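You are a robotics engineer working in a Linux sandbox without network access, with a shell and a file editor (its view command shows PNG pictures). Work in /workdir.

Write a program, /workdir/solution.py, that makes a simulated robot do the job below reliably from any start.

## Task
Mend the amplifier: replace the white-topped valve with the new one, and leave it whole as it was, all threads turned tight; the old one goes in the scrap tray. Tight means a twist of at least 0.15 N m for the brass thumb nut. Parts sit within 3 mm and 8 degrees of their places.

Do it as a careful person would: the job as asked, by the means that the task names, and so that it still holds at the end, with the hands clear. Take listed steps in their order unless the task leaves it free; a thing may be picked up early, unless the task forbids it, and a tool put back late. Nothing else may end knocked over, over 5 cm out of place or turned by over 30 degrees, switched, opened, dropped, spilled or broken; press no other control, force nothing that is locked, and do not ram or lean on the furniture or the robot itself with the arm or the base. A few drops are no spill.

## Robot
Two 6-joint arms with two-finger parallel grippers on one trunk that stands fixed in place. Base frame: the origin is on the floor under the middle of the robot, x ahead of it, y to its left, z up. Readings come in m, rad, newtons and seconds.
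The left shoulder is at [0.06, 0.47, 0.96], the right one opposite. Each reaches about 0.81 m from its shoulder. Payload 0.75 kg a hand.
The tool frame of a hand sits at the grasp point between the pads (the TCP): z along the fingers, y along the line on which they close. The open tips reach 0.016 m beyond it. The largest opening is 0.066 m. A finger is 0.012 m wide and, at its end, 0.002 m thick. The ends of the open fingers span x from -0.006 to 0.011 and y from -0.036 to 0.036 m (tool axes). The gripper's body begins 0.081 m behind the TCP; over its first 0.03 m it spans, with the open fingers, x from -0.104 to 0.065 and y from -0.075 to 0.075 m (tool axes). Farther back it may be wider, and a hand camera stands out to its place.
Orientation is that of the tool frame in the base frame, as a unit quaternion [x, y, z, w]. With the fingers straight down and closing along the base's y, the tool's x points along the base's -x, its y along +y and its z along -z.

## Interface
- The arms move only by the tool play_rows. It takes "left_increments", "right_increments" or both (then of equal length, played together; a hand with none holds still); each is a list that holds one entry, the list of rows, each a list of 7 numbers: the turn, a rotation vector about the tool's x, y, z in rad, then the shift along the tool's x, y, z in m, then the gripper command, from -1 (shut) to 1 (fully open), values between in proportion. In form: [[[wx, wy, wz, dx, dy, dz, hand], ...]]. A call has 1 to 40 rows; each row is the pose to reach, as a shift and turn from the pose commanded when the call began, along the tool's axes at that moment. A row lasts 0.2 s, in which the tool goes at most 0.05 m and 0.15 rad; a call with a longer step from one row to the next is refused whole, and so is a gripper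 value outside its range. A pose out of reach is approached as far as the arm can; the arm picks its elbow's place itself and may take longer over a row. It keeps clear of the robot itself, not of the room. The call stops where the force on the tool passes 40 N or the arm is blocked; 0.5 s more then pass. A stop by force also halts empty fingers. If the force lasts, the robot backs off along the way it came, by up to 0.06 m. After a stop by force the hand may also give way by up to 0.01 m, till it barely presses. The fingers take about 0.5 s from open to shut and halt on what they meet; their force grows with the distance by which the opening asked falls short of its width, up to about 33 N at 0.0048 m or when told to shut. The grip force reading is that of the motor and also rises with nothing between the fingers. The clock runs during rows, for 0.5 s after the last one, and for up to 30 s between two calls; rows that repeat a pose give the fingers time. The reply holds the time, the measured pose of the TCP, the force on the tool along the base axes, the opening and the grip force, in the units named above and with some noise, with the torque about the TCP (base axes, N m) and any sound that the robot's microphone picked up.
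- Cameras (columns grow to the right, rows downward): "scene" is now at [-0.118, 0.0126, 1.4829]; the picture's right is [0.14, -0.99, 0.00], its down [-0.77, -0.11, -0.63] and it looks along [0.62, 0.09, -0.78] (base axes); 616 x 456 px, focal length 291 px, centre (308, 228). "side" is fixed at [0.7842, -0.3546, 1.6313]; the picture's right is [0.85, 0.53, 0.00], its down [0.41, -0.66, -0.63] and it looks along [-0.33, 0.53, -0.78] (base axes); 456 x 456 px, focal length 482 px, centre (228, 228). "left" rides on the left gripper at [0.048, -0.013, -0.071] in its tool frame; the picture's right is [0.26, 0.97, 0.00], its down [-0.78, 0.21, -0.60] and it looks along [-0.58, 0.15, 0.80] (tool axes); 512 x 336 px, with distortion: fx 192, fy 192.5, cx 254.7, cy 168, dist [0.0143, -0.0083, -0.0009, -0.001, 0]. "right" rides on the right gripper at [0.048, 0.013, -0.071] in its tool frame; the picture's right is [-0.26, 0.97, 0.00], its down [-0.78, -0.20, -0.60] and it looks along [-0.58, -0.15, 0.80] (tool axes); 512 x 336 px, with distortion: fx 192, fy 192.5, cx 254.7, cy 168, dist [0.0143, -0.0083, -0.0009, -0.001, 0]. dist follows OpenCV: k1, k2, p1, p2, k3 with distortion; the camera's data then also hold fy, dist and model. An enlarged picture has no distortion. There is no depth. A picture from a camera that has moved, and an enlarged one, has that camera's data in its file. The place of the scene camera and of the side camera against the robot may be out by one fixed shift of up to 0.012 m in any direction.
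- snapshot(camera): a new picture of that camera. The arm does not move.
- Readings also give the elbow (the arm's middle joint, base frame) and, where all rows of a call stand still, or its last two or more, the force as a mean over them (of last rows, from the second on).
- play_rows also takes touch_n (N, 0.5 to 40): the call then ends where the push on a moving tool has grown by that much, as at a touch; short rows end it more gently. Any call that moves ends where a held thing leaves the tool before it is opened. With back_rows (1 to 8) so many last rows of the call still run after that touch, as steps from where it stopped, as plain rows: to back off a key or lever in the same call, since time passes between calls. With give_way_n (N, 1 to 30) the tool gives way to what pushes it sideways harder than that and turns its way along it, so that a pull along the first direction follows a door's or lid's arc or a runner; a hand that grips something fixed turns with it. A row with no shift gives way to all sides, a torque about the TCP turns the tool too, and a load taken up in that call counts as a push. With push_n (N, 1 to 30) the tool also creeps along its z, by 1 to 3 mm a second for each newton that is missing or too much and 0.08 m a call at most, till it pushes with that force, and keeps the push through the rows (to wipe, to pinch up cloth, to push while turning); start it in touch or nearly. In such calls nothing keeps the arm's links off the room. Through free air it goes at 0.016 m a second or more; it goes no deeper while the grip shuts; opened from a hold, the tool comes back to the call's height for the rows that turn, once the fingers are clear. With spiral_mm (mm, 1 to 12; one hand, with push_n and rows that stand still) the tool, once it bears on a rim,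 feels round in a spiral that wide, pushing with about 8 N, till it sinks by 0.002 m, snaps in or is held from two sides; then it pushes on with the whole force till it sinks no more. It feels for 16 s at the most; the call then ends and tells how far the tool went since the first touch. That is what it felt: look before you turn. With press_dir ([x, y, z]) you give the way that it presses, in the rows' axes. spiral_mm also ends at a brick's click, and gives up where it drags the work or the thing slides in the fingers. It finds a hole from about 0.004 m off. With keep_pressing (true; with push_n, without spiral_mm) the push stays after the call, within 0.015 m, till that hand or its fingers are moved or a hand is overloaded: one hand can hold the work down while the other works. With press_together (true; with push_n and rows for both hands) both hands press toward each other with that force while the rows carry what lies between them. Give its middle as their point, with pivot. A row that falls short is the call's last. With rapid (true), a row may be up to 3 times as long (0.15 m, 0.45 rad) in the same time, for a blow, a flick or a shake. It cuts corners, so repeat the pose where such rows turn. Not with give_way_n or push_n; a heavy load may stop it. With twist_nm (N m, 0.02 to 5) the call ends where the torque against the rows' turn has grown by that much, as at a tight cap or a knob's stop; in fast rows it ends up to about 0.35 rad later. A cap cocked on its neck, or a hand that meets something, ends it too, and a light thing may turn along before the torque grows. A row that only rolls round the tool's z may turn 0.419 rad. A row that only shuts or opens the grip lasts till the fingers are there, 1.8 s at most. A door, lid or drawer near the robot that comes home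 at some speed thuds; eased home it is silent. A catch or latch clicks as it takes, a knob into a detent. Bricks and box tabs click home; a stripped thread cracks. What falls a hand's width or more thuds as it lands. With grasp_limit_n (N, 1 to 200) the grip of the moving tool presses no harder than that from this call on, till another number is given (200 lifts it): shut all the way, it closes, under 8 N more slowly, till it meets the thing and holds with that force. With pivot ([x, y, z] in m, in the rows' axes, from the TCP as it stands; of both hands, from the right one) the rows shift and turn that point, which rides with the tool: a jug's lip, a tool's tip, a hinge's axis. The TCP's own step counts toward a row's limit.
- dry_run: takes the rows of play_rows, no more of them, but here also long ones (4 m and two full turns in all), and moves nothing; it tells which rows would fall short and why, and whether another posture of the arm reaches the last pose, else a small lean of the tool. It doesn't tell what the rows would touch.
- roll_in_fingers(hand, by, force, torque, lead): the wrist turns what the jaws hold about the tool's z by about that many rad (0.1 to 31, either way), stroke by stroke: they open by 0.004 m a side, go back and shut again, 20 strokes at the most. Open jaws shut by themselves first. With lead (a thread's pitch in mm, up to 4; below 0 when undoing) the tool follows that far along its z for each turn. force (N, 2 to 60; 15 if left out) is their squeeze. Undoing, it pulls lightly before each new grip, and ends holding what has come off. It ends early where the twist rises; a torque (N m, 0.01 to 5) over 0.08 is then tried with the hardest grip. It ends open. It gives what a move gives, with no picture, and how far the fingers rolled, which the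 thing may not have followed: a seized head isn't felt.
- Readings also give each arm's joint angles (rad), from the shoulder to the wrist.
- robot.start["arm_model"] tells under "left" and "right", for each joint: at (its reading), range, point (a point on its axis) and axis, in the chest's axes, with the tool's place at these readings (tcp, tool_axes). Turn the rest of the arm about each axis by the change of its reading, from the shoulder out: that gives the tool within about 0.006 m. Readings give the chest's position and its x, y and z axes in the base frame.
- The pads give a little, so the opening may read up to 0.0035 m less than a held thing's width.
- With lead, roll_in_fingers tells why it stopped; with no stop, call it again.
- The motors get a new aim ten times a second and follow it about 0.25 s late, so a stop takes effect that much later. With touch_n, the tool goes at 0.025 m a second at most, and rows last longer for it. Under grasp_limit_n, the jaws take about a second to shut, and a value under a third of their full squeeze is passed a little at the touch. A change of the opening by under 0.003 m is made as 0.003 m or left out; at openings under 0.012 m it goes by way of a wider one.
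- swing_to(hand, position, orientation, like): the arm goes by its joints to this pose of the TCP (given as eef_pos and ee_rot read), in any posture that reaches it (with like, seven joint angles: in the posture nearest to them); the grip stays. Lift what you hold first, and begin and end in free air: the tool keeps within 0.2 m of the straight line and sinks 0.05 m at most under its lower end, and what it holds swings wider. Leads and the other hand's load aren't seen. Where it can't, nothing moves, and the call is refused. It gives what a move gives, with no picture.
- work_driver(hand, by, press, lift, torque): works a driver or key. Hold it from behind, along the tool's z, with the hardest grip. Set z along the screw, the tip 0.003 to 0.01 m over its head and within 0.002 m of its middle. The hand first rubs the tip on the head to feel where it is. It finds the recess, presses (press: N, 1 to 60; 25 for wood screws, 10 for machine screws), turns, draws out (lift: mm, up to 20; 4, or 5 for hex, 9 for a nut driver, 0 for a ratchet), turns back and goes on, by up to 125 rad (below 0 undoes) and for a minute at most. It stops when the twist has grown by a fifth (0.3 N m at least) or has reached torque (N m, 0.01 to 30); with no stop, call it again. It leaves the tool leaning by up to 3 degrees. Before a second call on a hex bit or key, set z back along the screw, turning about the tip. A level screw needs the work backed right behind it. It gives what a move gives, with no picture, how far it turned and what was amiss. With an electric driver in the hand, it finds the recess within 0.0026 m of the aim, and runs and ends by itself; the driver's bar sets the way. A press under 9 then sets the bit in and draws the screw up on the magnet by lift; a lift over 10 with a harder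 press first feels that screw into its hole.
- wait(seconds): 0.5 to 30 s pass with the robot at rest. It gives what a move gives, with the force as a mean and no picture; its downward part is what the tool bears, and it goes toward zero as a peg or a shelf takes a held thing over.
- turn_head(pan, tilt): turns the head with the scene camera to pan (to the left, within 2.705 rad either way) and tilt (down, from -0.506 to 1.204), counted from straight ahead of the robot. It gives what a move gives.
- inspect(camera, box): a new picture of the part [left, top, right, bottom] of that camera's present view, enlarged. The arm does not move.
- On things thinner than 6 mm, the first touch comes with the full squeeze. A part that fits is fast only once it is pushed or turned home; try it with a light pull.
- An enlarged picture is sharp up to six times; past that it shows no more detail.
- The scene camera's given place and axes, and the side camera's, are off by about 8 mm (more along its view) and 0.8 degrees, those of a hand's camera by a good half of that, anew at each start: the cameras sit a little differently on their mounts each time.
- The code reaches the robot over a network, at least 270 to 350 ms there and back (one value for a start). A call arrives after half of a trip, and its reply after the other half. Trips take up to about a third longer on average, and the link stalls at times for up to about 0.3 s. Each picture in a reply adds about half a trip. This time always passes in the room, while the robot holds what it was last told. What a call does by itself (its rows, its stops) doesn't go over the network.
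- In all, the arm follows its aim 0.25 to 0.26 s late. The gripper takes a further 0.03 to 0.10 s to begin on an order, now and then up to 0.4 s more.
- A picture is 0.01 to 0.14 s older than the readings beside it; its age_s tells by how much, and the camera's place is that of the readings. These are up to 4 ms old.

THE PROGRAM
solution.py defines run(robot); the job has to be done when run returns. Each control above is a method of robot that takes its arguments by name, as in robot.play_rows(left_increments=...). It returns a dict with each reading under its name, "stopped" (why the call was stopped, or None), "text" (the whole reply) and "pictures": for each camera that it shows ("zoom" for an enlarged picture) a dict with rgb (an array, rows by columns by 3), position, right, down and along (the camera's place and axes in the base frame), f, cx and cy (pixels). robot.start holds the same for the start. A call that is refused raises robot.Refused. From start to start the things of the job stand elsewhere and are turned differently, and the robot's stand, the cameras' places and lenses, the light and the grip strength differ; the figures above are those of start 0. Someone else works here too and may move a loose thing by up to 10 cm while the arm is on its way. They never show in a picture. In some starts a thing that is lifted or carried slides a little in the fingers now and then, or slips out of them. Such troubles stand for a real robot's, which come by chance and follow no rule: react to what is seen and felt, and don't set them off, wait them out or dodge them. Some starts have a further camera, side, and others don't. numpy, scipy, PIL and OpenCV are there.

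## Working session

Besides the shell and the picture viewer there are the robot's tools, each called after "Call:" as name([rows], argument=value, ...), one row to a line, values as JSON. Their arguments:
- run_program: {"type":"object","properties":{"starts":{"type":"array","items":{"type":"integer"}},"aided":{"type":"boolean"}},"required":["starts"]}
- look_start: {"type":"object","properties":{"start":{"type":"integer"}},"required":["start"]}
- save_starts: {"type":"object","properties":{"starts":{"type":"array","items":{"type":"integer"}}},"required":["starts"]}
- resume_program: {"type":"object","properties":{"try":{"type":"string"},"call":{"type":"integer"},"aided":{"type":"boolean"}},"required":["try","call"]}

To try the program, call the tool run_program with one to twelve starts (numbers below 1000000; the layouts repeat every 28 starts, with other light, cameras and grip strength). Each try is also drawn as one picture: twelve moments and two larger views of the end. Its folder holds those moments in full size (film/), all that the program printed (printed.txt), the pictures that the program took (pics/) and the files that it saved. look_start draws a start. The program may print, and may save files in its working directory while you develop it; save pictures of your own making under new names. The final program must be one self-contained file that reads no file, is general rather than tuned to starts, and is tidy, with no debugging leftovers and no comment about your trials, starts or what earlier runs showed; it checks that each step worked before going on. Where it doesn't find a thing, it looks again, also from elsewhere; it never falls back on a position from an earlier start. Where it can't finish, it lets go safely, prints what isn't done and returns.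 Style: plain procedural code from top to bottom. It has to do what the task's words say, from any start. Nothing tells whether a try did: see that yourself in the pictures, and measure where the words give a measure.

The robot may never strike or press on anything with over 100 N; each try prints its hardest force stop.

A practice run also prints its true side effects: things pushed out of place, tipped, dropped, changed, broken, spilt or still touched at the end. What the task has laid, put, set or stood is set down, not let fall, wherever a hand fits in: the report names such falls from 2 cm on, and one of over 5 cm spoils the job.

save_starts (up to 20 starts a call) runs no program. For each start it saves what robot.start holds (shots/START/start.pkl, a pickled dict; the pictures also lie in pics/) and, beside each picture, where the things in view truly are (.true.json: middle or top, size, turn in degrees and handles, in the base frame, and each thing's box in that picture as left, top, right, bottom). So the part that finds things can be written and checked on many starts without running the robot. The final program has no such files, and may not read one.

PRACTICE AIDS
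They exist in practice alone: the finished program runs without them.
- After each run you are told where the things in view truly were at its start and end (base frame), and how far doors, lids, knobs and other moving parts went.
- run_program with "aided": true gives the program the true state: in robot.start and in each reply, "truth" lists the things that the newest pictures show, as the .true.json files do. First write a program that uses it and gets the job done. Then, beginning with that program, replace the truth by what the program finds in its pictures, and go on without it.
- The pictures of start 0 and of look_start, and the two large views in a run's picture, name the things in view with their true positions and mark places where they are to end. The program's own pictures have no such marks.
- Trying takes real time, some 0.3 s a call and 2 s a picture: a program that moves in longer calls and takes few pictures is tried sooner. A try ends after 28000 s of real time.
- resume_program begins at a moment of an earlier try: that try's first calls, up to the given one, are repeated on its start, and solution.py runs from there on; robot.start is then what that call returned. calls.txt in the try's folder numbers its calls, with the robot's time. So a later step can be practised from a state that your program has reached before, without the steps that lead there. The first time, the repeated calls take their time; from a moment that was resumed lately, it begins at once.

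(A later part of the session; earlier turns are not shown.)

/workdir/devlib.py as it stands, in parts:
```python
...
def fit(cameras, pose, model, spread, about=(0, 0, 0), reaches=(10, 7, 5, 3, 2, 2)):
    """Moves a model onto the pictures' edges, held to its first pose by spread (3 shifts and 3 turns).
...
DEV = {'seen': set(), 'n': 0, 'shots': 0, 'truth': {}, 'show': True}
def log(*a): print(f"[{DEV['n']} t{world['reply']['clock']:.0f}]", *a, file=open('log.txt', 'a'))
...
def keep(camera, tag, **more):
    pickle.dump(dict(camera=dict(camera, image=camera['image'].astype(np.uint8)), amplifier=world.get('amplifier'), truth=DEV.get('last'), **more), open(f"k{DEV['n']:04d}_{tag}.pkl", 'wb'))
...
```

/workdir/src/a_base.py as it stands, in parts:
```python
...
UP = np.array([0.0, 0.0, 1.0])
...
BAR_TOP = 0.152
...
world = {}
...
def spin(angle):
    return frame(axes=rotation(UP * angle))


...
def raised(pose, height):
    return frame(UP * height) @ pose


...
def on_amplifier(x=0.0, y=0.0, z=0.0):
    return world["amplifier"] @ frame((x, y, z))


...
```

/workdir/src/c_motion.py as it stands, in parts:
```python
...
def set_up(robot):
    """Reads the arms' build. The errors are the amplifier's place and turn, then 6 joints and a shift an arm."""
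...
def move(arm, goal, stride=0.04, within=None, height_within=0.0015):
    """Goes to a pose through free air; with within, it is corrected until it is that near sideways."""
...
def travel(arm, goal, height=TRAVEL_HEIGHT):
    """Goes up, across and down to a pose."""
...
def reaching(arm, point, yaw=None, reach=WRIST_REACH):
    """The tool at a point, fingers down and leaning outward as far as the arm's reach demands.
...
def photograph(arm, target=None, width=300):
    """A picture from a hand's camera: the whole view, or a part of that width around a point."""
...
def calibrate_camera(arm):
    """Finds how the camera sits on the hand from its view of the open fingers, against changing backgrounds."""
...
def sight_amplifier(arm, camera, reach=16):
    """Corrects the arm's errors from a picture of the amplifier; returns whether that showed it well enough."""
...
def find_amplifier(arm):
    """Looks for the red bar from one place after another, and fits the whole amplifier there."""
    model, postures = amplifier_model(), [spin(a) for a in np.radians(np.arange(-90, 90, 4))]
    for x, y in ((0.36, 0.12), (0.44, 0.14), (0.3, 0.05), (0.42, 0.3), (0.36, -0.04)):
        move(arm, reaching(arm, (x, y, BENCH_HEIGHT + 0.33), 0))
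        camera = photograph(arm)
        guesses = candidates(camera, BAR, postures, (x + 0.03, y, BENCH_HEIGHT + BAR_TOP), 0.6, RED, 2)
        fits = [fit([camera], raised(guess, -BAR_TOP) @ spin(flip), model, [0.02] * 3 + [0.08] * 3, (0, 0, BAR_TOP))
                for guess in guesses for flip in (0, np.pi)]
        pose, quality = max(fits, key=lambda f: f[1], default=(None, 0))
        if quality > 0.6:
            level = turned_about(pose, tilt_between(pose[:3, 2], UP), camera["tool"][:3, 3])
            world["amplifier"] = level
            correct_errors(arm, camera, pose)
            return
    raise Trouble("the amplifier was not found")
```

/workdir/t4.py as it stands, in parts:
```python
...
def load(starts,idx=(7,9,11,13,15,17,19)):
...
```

```bash
cd /workdir && cat src/d_nuts.py; cat build.py; cat e8.py; cat dev.py 2>/dev/null; cat lg.sh
```

```text
# ---------------------------------------------------------------- picking up and setting down

def sight(arm, thing, guess, spread):
    """The pose of a thing near guess, and how well it was seen."""
    model, middle = thing["model"], thing["middle"]
    camera = photograph(arm, apply(guess, middle), thing["view"])
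    return max((fit([camera], pose, model, spread, middle) for pose in (guess, slide(camera, guess, model, 30)[0])),
               key=lambda f: f[1])


def take_hold(arm, thing, force):
    """Shuts the fingers on a thing; returns whether they met it."""
    if abs(shut_hand(arm, force) - thing["width"]) > 0.004:
        return False
    arm["thing"], arm["held"] = thing, inv(true_pose(arm)) @ thing["pose"]
    return True


def measure_hold(arm):
    """Looks at how the held thing sits in the fingers."""
    pose, quality = sight(arm, arm["thing"], true_pose(arm) @ arm["held"], [0.003] * 3 + [0.03] * 3)
    log('hold', arm['thing']['name'], np.round(quality, 2), np.round(difference(inv(true_pose(arm)) @ pose, arm['held']) * [1e3, 1e3, 1e3, 57, 57, 57], 1))  #DEV
    if quality < 0.4:
        raise Trouble(f"the {arm['thing']['name']} is not seen in the hand")
    arm["held"] = inv(true_pose(arm)) @ pose


def pick_up(arm, thing, grip, force):
    """Picks up a loose thing; grip gives the tool's pose for a pose of the thing."""
    for _ in range(6):
        open_hand(arm, thing["width"] + 0.022)
        travel(arm, raised(grip(thing["pose"]), 0.035))
        pose, quality = sight(arm, thing, thing["pose"], [0.005] * 3 + [0.02, 0.02, 0.1])
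        log('pick', thing['name'], np.round(quality, 2), np.round(difference(pose, thing['pose']) * [1e3, 1e3, 1e3, 57, 57, 57], 1))  #DEV
        if quality < 0.5:
            raise Trouble("lost")
        thing["pose"] = pose
        move(arm, grip(pose), 0.01, 0.001)
        if take_hold(arm, thing, force):
            nudge(arm, 0.025 * UP, 0.008)
            return
    raise Trouble(f"the {thing['name']} could not be picked up")


def set_down(arm, goal):
    """Lowers the held thing until it rests, lets go and draws back."""
    travel(arm, raised(goal, 0.035))
    move(arm, raised(goal, 0.008), 0.01)
    if not advance(arm, -0.022 * UP):
        raise Trouble(f"the {arm['thing']['name']} met nothing to rest on")
    let_go(arm)


def let_go(arm):
    thing = arm["thing"]
    thing["pose"] = true_pose(arm) @ arm["held"]
    open_hand(arm, thing["width"] + 0.018)
    move(arm, within_reach(arm, raised(true_pose(arm), 0.035)), 0.015)


def approach(arm, goal, target):
    """Comes down over a pose on the amplifier, sighting it on the way; returns where that pose then is."""
    goal, target = inv(world["amplifier"]) @ goal, apply(inv(world["amplifier"]), target)
    for height in (0.05, 0.025):
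        pose = within_reach(arm, raised(world["amplifier"] @ goal, height))
        (travel if height > 0.04 else move)(arm, pose)
        if not sight_amplifier(arm, photograph(arm, apply(world["amplifier"], target))):
            raise Trouble("the amplifier is not where it was")
    return world["amplifier"] @ goal


# ---------------------------------------------------------------- the thumb nuts

def stud_point(side, height=0.0):
    """The middle of a nut's top when it stands that high over the bar."""
    return on_amplifier(0, side * STUD_Y, BAR_TOP + NUT_HEIGHT + height)[:3, 3]


def nut_grip(top, lean, yaw, offset=0.0035):
    """The tool holding a nut; offset is how far the nut lies off the wrist's axis, toward the fingers' middle."""
    axes = rotation(UP * yaw) @ rotation((0, -lean, 0)) @ DOWN
    return frame(top - 0.0055 * UP - axes @ (offset, 0, 0.0115), axes)


def nut_posture(arm, top):
    """Lean and yaw for turning a nut: upright enough to roll the wrist, or else leaning for short strokes."""
    yaw = heading(outward(arm, top))
    for lean in np.radians(np.arange(41)):
        grip = nut_grip(top, lean, yaw + (0 if lean < ROLLING_LEAN else SHORT_STROKE))
        if norm(apply(grip, (0, 0, -0.2)) - arm["shoulder"]) <= WRIST_REACH + 0.005:
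            return lean, yaw
    raise Trouble("a nut is out of reach")


def swing(arm, centre, angle, free=False):
    """Turns the whole hand about the upright through centre; a positive angle undoes a nut."""
    path, start, count = [read_joints(arm)], true_pose(arm), int(abs(angle) / 0.12) + 1
    for share in np.arange(1, count + 1) / count:
        path.append(true_joints_for(arm, turned_about(start, UP * angle * share, centre), path[-1]))
    return follow(arm, path, free)


def start_stroke(arm, top, way, rolling):
    """Brings the open fingers round a nut, wound back for a stroke: way 1 undoes it, way -1 does it up."""
    lean, yaw = nut_posture(arm, top)
    open_hand(arm, 0.038)
    if rolling:
        roll_to(arm, -way * ROLL_LIMIT)
        grip = nut_grip(top, lean, yaw, 0.0) @ spin(way * ROLL_LIMIT)
    else:
        grip = nut_grip(top, lean, yaw - way * SHORT_STROKE)
        if abs(read_joints(arm)[5]) > 1.5:
            roll_to(arm, -way * SHORT_STROKE)
        swing(arm, top, wrap(heading(grip[:3, 1]) - heading(true_pose(arm)[:3, 1])), True)
    move(arm, grip, 0.01, 0.0012, 0.002)


def stroke(arm, top, way, force):
    """Turns the nut on a stud by one stroke; returns how far that carries it along the thread."""
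    rolling = nut_posture(arm, top)[0] < ROLLING_LEAN
    start_stroke(arm, top, way, rolling)
    if shut_hand(arm, force) < 0.018:
        raise Trouble("the nut is not on its stud")
    if rolling:
        roll_to(arm, way * ROLL_LIMIT)
    else:
        swing(arm, top, 2 * way * SHORT_STROKE)
    return PITCH * (ROLL_LIMIT if rolling else SHORT_STROKE) / np.pi


def comes_along(arm):
    """Lifts a lightly held nut. The fingers slide off one that the thread still holds."""
    arm["held"] = None
    nudge(arm, 0.02 * UP)
    return reading(arm, "width") > 0.018


def take_off_nut(side):
    arm, nut = world["left"], world["nut"][side]
    approach(arm, nut_grip(stud_point(side), *nut_posture(arm, stud_point(side))), stud_point(0.7 * side))
    height = stroke(arm, stud_point(side), 1, FULL_GRIP)
    while height < 2 * THREAD:
        height += stroke(arm, stud_point(side, min(height, THREAD)), 1, LIGHT_GRIP)
        nut["pose"] = frame(stud_point(side, min(height, THREAD)))
        held = inv(true_pose(arm)) @ nut["pose"]
        if height > THREAD - 0.0007 and comes_along(arm):
            break
    else:
        raise Trouble("a nut does not come off")
    world["nuts"].discard(side)
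    shut_hand(arm, FIRM_GRIP)
    arm["thing"], arm["held"] = nut, held
    measure_hold(arm)
    set_down(arm, holding(arm, on_amplifier(-0.06, 0.18 + 0.025 * side, BOARD_TOP + NUT_HEIGHT)[:3, 3], 0))


def twist(arm):
    """The torque with which a nut resists being done up, as the wrist's motor feels it."""
    axis = true_pose(arm)[:3, 2]
    return np.dot(reading(arm, "torque"), axis) / axis[2]


def start_thread(arm, side):
    """Sets the held nut on its stud and turns it until the thread holds it."""
    lean, yaw = nut_posture(arm, stud_point(side))
    for _ in range(5):
        approach(arm, holding(arm, stud_point(side, THREAD), yaw + SHORT_STROKE), stud_point(0.8 * side))
        measure_hold(arm)
        move(arm, holding(arm, stud_point(side, THREAD + 0.005), yaw + SHORT_STROKE), 0.005, 0.0005)
        advance(arm, -0.012 * UP, 0.002)
        log('on stud', np.round(((true_pose(arm) @ arm['held'])[:3, 3] - stud_point(side)) * 1e3, 1))  #DEV
        swing(arm, stud_point(side), -2 * SHORT_STROKE)
        held = arm["held"]
        shut_hand(arm, LIGHT_GRIP)
        if not comes_along(arm):
            return
        arm["held"] = held
        shut_hand(arm, FIRM_GRIP)
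    raise Trouble("a nut does not catch its thread")


def tighten(arm, side):
    """Turns a nut in small steps until it resists with the tightening torque."""
    top, friction = stud_point(side), None
    for _ in range(10):
        start_stroke(arm, top, -1, False)
        if friction is None:
            friction = np.mean([twist(arm) for _ in range(4) if not swing(arm, top, -0.03)])
            log('friction', friction)  #DEV
        shut_hand(arm, FULL_GRIP)
        turned, felt = 0.0, [0.0]
        while turned < 2 * SHORT_STROKE - 0.1 and reading(arm, "width") > 0.0205:
            step = 0.15 if felt[-1] < 0.1 else 0.04
            swing(arm, top, -step)
            turned += step
            felt.append(twist(arm) - friction)
            if np.mean(felt[-2:]) > TIGHTENING_TORQUE:
                log('felt', np.round(felt, 2), reading(arm, 'width'))  #DEV
                return
        log('felt', np.round(felt, 2), reading(arm, 'width'))  #DEV
    raise Trouble("a nut does not come tight")


def put_on_nut(side):
    arm, nut = world["left"], world["nut"][side]
    lean = nut_posture(arm, stud_point(side))[0]
    pick_up(arm, nut, lambda pose: nut_grip(pose[:3, 3], lean, 0), FIRM_GRIP)
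    start_thread(arm, side)
    checkpoint(f'started{side}')  #DEV
    height, step = THREAD - 0.0003, 0.0
    while height > step + 0.0001:
        step = stroke(arm, stud_point(side, height), -1, LIGHT_GRIP)
        height -= step
    checkpoint(f'rundown{side}')  #DEV
    tighten(arm, side)
    world["nuts"].add(side)
    open_hand(arm, 0.04)
    move(arm, within_reach(arm, raised(true_pose(arm), 0.035)), 0.015)


# ---------------------------------------------------------------- the retainer bar

def bar_grip(pose, near):
    """The tool holding the bar across its middle, with the camera on the side of the direction near."""
    along = unit(pose[:3, 1] * (1, 1, 0)) * np.sign(pose[:3, 1] @ near)
    axes = rotation(UP * heading(-along)) @ DOWN
    return frame(pose[:3, 3] - axes @ (0.0025, 0, -0.002), axes)


def take_off_bar():
    arm, bar = world["left"], world["bar"]
    open_hand(arm, 0.06)
    grip = approach(arm, bar_grip(on_amplifier(z=BAR_TOP), (0, 1, 0)), on_amplifier(z=BAR_TOP)[:3, 3])
    move(arm, grip, 0.01, 0.001)
    bar["pose"] = on_amplifier(z=BAR_TOP)
    if not take_hold(arm, bar, FULL_GRIP):
        raise Trouble("the bar was not gripped")
    nudge(arm, 0.025 * UP)
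    world["bar on"] = False
    measure_hold(arm)
    checkpoint('barheld')  #DEV
    set_down(arm, on_amplifier(0.055, 0.19, BOARD_TOP + BAR_THICKNESS) @ spin(np.pi / 2) @ inv(arm["held"]))


def put_on_bar():
    arm, bar = world["left"], world["bar"]
    pick_up(arm, bar, lambda pose: bar_grip(pose, pose[:3, 1]), FULL_GRIP)
    for _ in range(6):
        approach(arm, on_amplifier(z=BAR_TOP + 0.005) @ inv(arm["held"]), on_amplifier(z=BAR_TOP)[:3, 3])
        measure_hold(arm)
        move(arm, on_amplifier(z=BAR_TOP + 0.02) @ inv(arm["held"]), 0.005, 0.0005)
        advance(arm, -0.03 * UP)
        off = difference(true_pose(arm) @ arm["held"], on_amplifier(z=BAR_TOP))
        log('bar', np.round(off * [1e3, 1e3, 1e3, 57, 57, 57], 1))  #DEV
        if off[2] < 0.003:
            let_go(arm)
            world["bar on"] = True
            return
        nudge(arm, 0.025 * UP)
    raise Trouble("the bar does not go onto its studs")
import sys,glob,re
src=''.join(open(f).read() for f in sorted(glob.glob('/workdir/src/*.py')))
WRAP='''
_run = run
def run(robot):
    import traceback
    try: _run(Counted(robot))
    except Exception: log('CRASH', traceback.format_exc()[-900:]); print('crash')
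'''
if sys.argv[1]=='final':
    src=''.join(l for l in src.splitlines(True) if not l.rstrip().endswith('#DEV'))
    open('/workdir/solution.py','w').write(src.rstrip()+'\n')
else:
    dev=open('/workdir/dev.py').read()
    open('/workdir/devlib.py','w').write(src+dev)
    if sys.argv[1]!='lib': open('/workdir/solution.py','w').write(src+dev+(open(sys.argv[1]).read() if sys.argv[1]!='dev' else '')+WRAP)
# undefined-name check
import builtins,symtable
code=open('/workdir/devlib.py' if sys.argv[1]=='lib' else '/workdir/solution.py').read()
top=symtable.symtable(code,'s','exec'); known={s.get_name() for s in top.get_symbols() if s.is_assigned() or s.is_imported() or s.is_namespace()}|set(dir(builtins))
def walk(t):
    for s in t.get_symbols():
        if s.is_referenced() and s.is_global() and s.get_name() not in known: print('UNDEFINED',s.get_name(),'in',t.get_name())
    for c in t.get_children(): walk(c)
walk(top)
def run(robot):
    set_up(robot); L, R = world['left'], world['right']
    move(R, reaching(R, (0.3, -0.3, 1.08), 0)); move(L, reaching(L, (0.36, 0.12, 1.11), 0))
    calibrate_camera(L); calibrate_camera(R); find_amplifier(L)
    for side in (1,-1): take_off_nut(side); checkpoint(f'nutoff{side}')
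    take_off_bar(); checkpoint('baroff')
    put_on_bar(); checkpoint('baron')
    for side in (-1,1): put_on_nut(side); checkpoint(f'nuton{side}')


# ======================= dev harness
import pickle, os
np.set_printoptions(precision=4, suppress=True, linewidth=200)
DEV = {'seen': set(), 'n': 0, 'shots': 0, 'truth': {}, 'show': True}
def log(*a): print(f"[{DEV['n']} t{world['reply']['clock']:.0f}]", *a, file=open('log.txt', 'a'))
def said(arm, stop):
    t = ' | '.join(l for l in world['reply']['text'].split('\n') if l and not l.startswith(('left_', 'right_', 'chest', 'head', 'clock', 'left joints', 'right joints', 'Played', 'played')))
    if t.strip() and t not in DEV.setdefault('seen', set()) or stop: log('SAID', arm['name'], stop, '::', t[:400])
    if not stop and 'sound' not in t.lower(): DEV['seen'].add(t)
def truth(r):
    DEV['last'] = r.get('truth', [])
    for t in r.get('truth', []): DEV['truth'][t['name']] = [u for u in r['truth'] if u['name'] == t['name']]
def tr(*names):
    return [(t['name'][:6], t.get('centre'), t.get('yaw'), t.get('tilt')) for t in DEV.get('last', []) if t['name'] in names]
def state(arm, tag=''):
    p = inv(world['amplifier']) @ true_pose(arm)
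    log(tag, arm['name'][0], 'p', np.round(p[:3, 3] * 1e3, 1), 'q6 %.2f' % read_joints(arm)[5], 'lead', np.round((joints_for(arm, arm['aim'], read_joints(arm)) - read_joints(arm)) * 1e3).astype(int), 'F', reading(arm, 'force'), 'T', reading(arm, 'torque'), 'w', reading(arm, 'width'), reading(arm, 'finger_force'))
def overlay(camera, pose, model, s=1.5):
    im = cv2.resize((255 * (camera['image'][..., ::-1] / 255) ** .8).astype(np.uint8), None, fx=s, fy=s, interpolation=cv2.INTER_CUBIC)
    P, n, c, w = outline(camera, pose, model)
    if len(P):
        uv = project(camera, P); off, w = find_edges(camera, uv, n, c, 2)
        for q, o, a in zip(uv, off, w):
            cv2.circle(im, tuple(np.round(((q + .5) * s - .5) * 16).astype(int).tolist()), 14, (0, 255, 0) if abs(o) < 1 and a > .3 else (255, 0, 255), -1, cv2.LINE_AA, 4)
    return im
def show(cameras, pose, model, quality):
    if not DEV['show']: return
    for camera in cameras:
        im = overlay(camera, pose, model); cv2.putText(im, 'q%.2f' % quality, (5, im.shape[0] - 8), 0, .6, (0, 255, 255), 2)
        DEV['shots'] += 1; cv2.imwrite(f"f{DEV['n']:04d}_{DEV['shots']:03d}.jpg", im, [1, 88])
def keep(camera, tag, **more):
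    pickle.dump(dict(camera=dict(camera, image=camera['image'].astype(np.uint8)), amplifier=world.get('amplifier'), truth=DEV.get('last'), **more), open(f"k{DEV['n']:04d}_{tag}.pkl", 'wb'))
def checkpoint(name):
    pickle.dump(({k: v for k, v in world.items() if k != 'robot'}, DEV['n']), open(f'cp_{name}.pkl', 'wb')); log('CHECKPOINT', name)
def restore(robot, path):
    w, DEV['n'] = pickle.load(open(path, 'rb')); world.update(w); world['robot'] = robot
class Counted:
    def __init__(s, r): s.r = r; s.start = r.start; s.Refused = r.Refused
    def __getattr__(s, k):
        f = getattr(s.r, k)
        def g(**kw):
            out = f(**kw); DEV['n'] += 1; return out
        return g
#!/bin/bash
grep -v "fingers\|candidate\|gripped\|] move \|surprise\|left the tool" $1/log.txt | sed 's/np.float64//g; s/  */ /g' | cut -c1-${2:-170} | awk '/ amp /{a=a" "$NF; next} {if(a!=""){print "   amp"a; a=""} print} END{if(a!="")print "   amp"a}'
```

```bash
cd /workdir; cat t8.py; cat kv.py mont.py; ls runs | tail -20; ls shots | head -40; ls shots/0 shots/0/pics; cat shots/0/pics/*scene*.true.json | head -120
```

```text
from devlib import *
class Rb: pass
lay=pickle.load(open('lay.pkl','rb'))
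r=Rb(); r.start=pickle.load(open('shots/0/start.pkl','rb')); set_up(r); L=world['left']
for s in (0,6,7,11,16,2,4):
    B=lay[s]['B']; world['amplifier']=frame((B[0],B[1],.78)); q=read_joints(L); out=[]
    bar=on_amplifier(0.055,.19,.02)@spin(np.pi/2)
    for g in [nut_grip(on_amplifier(-.06,.155,.026)[:3,3],nut_posture(L,stud_point(-1))[0],0),nut_grip(on_amplifier(-.06,.205,.026)[:3,3],0,0),bar_grip(on_amplifier(z=BAR_TOP),(0,1,0)),bar_grip(bar,bar[:3,1])]:
        try: out.append(np.round(route(L,g,joints=q)[-1],1))
        except Trouble as t: out.append(str(t))
    print(s,*out,np.degrees(nut_posture(L,stud_point(-1))[0]))
print(L['ranges'].T)
import pickle,sys,glob,cv2,numpy as np
from mont import mont
def img(f): return (255*(pickle.load(open(f,'rb'))['camera']['image'][...,::-1]/255.)**.8).astype(np.uint8)
if __name__=='__main__':
    fs=[f for g in sys.argv[3:] for f in sorted(glob.glob(g))]
    mont([img(f) for f in fs],int(sys.argv[1]),'v/a.png',float(sys.argv[2]),[f[5:-4] for f in fs])
import sys,cv2,numpy as np
def mont(files,cols,out,scale=1.0,labels=None):
    ims=[cv2.imread(f) if isinstance(f,str) else f for f in files]
    ims=[cv2.resize(i,None,fx=scale,fy=scale,interpolation=cv2.INTER_AREA if scale<1 else cv2.INTER_CUBIC) for i in ims]
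    h=max(i.shape[0] for i in ims);w=max(i.shape[1] for i in ims)
    rows=(len(ims)+cols-1)//cols
    M=np.zeros((rows*h,cols*w,3),np.uint8)
    for k,i in enumerate(ims):
        r,c=divmod(k,cols)
        M[r*h:r*h+i.shape[0],c*w:c*w+i.shape[1]]=i
        l=labels[k] if labels else (files[k].split('/')[-1] if isinstance(files[k],str) else str(k))
        cv2.putText(M,str(l),(c*w+3,r*h+14),0,0.5,(0,0,0),3);cv2.putText(M,str(l),(c*w+3,r*h+14),0,0.5,(0,255,255),1)
    cv2.imwrite(out,M)
if __name__=='__main__':
    mont(sys.argv[4:],int(sys.argv[2]),sys.argv[1],float(sys.argv[3]))
019_start9
020_start14
020_start3
020_start9
021_start0
021_start3
021_start6
021_start8
022_start0
022_start3
022_start8
023_start0
023_start11
023_start2
023_start3
024_start0
025_start0
026_start0
026_start11
026_start6
0
1
10
11
12
13
14
15
16
17
18
19
2
20
21
22
23
24
25
26
27
3
4
5
6
7
8
9
shots/0:
pics
start.pkl

shots/0/pics:
000_left.json
000_left.png
000_left.true.json
000_right.json
000_right.png
000_right.true.json
000_scene.json
000_scene.png
000_scene.true.json
000_side.json
000_side.png
000_side.true.json
{"time_s": 0.0, "things": [{"name": "retainer bar", "centre": [0.43, 0.14, 0.928], "size": [0.196, 0.038, 0.008], "yaw": -90.0, "tilt": 0, "foot_top_z": [0.924, 0.932], "box": [252, 183, 326, 201]}, {"name": "valve", "centre": [0.43, 0.172, 0.882], "size": [0.032, 0.032, 0.094], "yaw": -90.0, "tilt": 0, "foot_top_z": [0.835, 0.929], "box": [273, 189, 285, 215]}, {"name": "valve", "centre": [0.563, -0.112, 0.806], "size": [0.032, 0.032, 0.094], "yaw": -53.0, "tilt": 90, "foot_top_z": [0.783, 0.829], "box": [365, 187, 387, 209]}, {"name": "brass thumb nut", "centre": [0.43, 0.225, 0.939], "size": [0.025, 0.025, 0.014], "yaw": -90.0, "tilt": 0, "foot_top_z": [0.932, 0.946], "box":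 [253, 181, 263, 190]}, {"name": "brass thumb nut", "centre": [0.43, 0.055, 0.939], "size": [0.025, 0.025, 0.014], "yaw": -90.0, "tilt": 0, "foot_top_z": [0.932, 0.946], "box": [316, 187, 326, 196]}, {"name": "white-topped valve", "centre": [0.43, 0.108, 0.882], "size": [0.032, 0.032, 0.094], "yaw": -90.0, "tilt": 0, "foot_top_z": [0.835, 0.929], "box": [296, 191, 307, 217]}, {"name": "scrap", "top": [0.4, -0.07, 0.796], "size": [0.124, 0.069], "yaw": -90.0}, {"name": "scrap tray", "centre": [0.4, -0.07, 0.807], "size": [0.13, 0.075, 0.03], "yaw": -90.0, "tilt": 0, "foot_top_z": [0.792, 0.822], "box": [338, 221, 386, 251]}, {"name": "amplifier chassis", "centre": [0.464, 0.14, 0.865], "size": [0.25, 0.162, 0.147], "yaw": -90.0, "tilt": 0, "foot_top_z": [0.792, 0.939], "box": [246, 173, 336, 236]}, {"name": "service work board", "centre": [0.46, 0.13, 0.793], "size": [0.54, 0.22, 0.026], "yaw": -90.0, "tilt": 0, "foot_top_z": [0.78, 0.806], "box": [201, 186, 386, 258]}]}
```

View /workdir/start0/pics/000_scene.png

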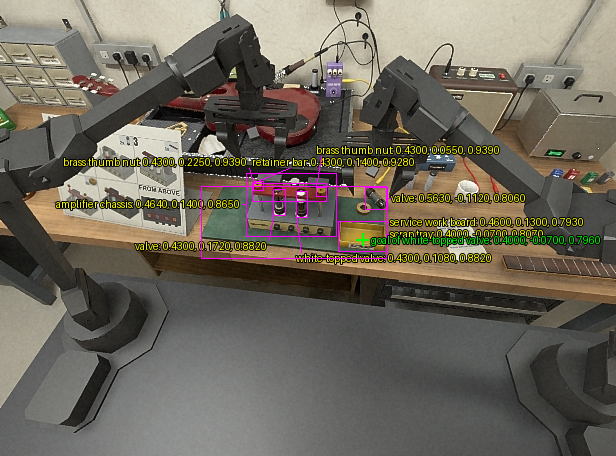

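View /workdir/start0/pics/000_right.png

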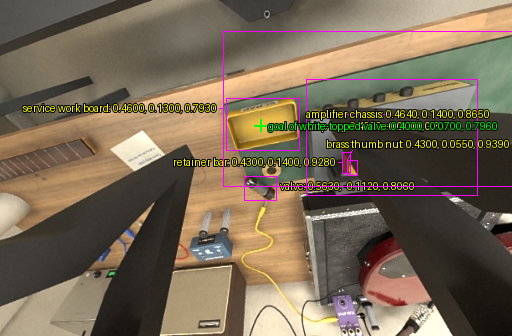

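```bash
cd /workdir && python3 - <<'E'
import re
s=open('src/c_motion.py').read()
s=s.replace("""        fits = [fit([camera], raised(guess, -BAR_TOP) @ spin(flip), model, [0.02] * 3 + [0.08] * 3, (0, 0, BAR_TOP))
                for guess in guesses for flip in (0, np.pi)]
""","""        fits = [fit([camera], raised(guess, -BAR_TOP), model, [0.02] * 3 + [0.08] * 3, (0, 0, BAR_TOP))
                for guess in guesses]
""").replace("np.arange(-90, 90, 4))]\n    for x, y","np.arange(-60, 61, 4))]\n    for x, y")
open('src/c_motion.py','w').write(s)
E
cat > e9.py <<'E'
def run(robot):
    set_up(robot); L, R = world['left'], world['right']; DEV['show']=False
    V=[t for t in robot.start['truth'] if t['name']=='valve' and abs(t['centre'][2]-.882)>.003]
    Y=[t for t in robot.start['truth'] if t['name']=='scrap tray']
    log(V,Y)
    move(R, reaching(R, (0.3, -0.3, 1.08), 0)); move(L, reaching(L, (0.36, 0.12, 1.11), 0))
    calibrate_camera(L); calibrate_camera(R); find_amplifier(L)
    move(L, reaching(L, (0.28, 0.33, 1.12), 0))
    for k,(x,y) in enumerate(((-.12,-.08),(-.1,-.24),(.04,-.26))):
        move(R, reaching(R, on_amplifier(x,y,.3)[:3,3], 0))
        c=photograph(R)
        if k<2: log('sighted', sight_amplifier(R,c,40))
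        keep(c,f'sur{k}')
    for tag,T in (('v',V),('y',Y)):
        if not T: continue
        p=np.array(T[0]['centre']); a=world['amplifier'][:3,3]
        B=[t for t in robot.start['truth'] if t['name']=='retainer bar'][0]['centre']
        p=p-np.array([B[0],B[1],.78])+a
        high = tag=='v' and abs(p[1]-a[1])<.15
        for k,h in enumerate((.16,.07) if not high else (.22,)):
            travel(R, reaching(R, p+UP*h), 1.03)
            keep(photograph(R,p,300 if tag=='v' else 450),f'{tag}{k}')
E
python3 build.py e9.py; python3 -c "
import pickle
lay=pickle.load(open('lay.pkl','rb'))
for s in range(28): print(s,lay[s])
" | cut -c1-260 | head -8
```

```text
0 {'B': [0.43, 0.14, 0.928], 'V': {'name': 'valve', 'centre': [0.563, -0.112, 0.806], 'size': [0.032, 0.032, 0.094], 'yaw': -53.0, 'tilt': 90, 'foot_top_z': [0.783, 0.829], 'box': [173, 371, 227, 392]}, 'Y': {'name': 'scrap tray', 'centre': [0.4, -0.07, 0.807]
1 {'B': [0.38, 0.09, 0.928], 'V': {'name': 'valve', 'centre': [0.461, -0.185, 0.806], 'size': [0.032, 0.032, 0.094], 'yaw': 123.0, 'tilt': 90, 'foot_top_z': [0.786, 0.826], 'box': [370, 313, 392, 348]}, 'Y': {'name': 'scrap tray', 'centre': [0.362, -0.126, 0.8
2 {'B': [0.48, 0.14, 0.928], 'V': {'name': 'valve', 'centre': [0.664, -0.116, 0.795], 'size': [0.032, 0.032, 0.094], 'yaw': 33.0, 'tilt': 91, 'foot_top_z': [0.771, 0.819], 'box': [238, 125, 249, 146]}, 'Y': {'name': 'scrap tray', 'centre': [0.45, -0.07, 0.807]
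3 {'B': [0.33, 0.09, 0.928], 'V': {'name': 'valve', 'centre': [0.503, -0.137, 0.795], 'size': [0.032, 0.032, 0.094], 'yaw': 13.0, 'tilt': 91, 'foot_top_z': [0.774, 0.816], 'box': [254, 371, 275, 412]}, 'Y': {'name': 'scrap tray', 'centre': [0.341, -0.164, 0.80
4 {'B': [0.33, 0.04, 0.928], 'V': {'name': 'valve', 'centre': [0.494, -0.208, 0.802], 'size': [0.032, 0.032, 0.094], 'yaw': 54.0, 'tilt': 79, 'foot_top_z': [0.771, 0.832], 'box': [96, 175, 127, 185]}, 'Y': {'name': 'scrap tray', 'centre': [0.336, -0.217, 0.807
5 {'B': [0.33, 0.09, 0.928], 'V': {'name': 'valve', 'centre': [0.519, -0.128, 0.795], 'size': [0.032, 0.032, 0.094], 'yaw': 169.0, 'tilt': 91, 'foot_top_z': [0.774, 0.816], 'box': [355, 314, 388, 347]}, 'Y': {'name': 'scrap tray', 'centre': [0.3, -0.12, 0.807]
6 {'B': [0.38, 0.04, 0.928], 'V': {'name': 'valve', 'centre': [0.286, 0.021, 0.802], 'size': [0.032, 0.032, 0.094], 'yaw': 176.0, 'tilt': 104, 'foot_top_z': [0.772, 0.833], 'box': [120, 275, 164, 298]}, 'Y': {'name': 'scrap tray', 'centre': [0.35, -0.17, 0.807
7 {'B': [0.38, 0.19, 0.928], 'V': {'name': 'valve', 'centre': [0.489, 0.003, 0.807], 'size': [0.032, 0.032, 0.094], 'yaw': -39.0, 'tilt': 91, 'foot_top_z': [0.79, 0.825]}, 'Y': None}
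```

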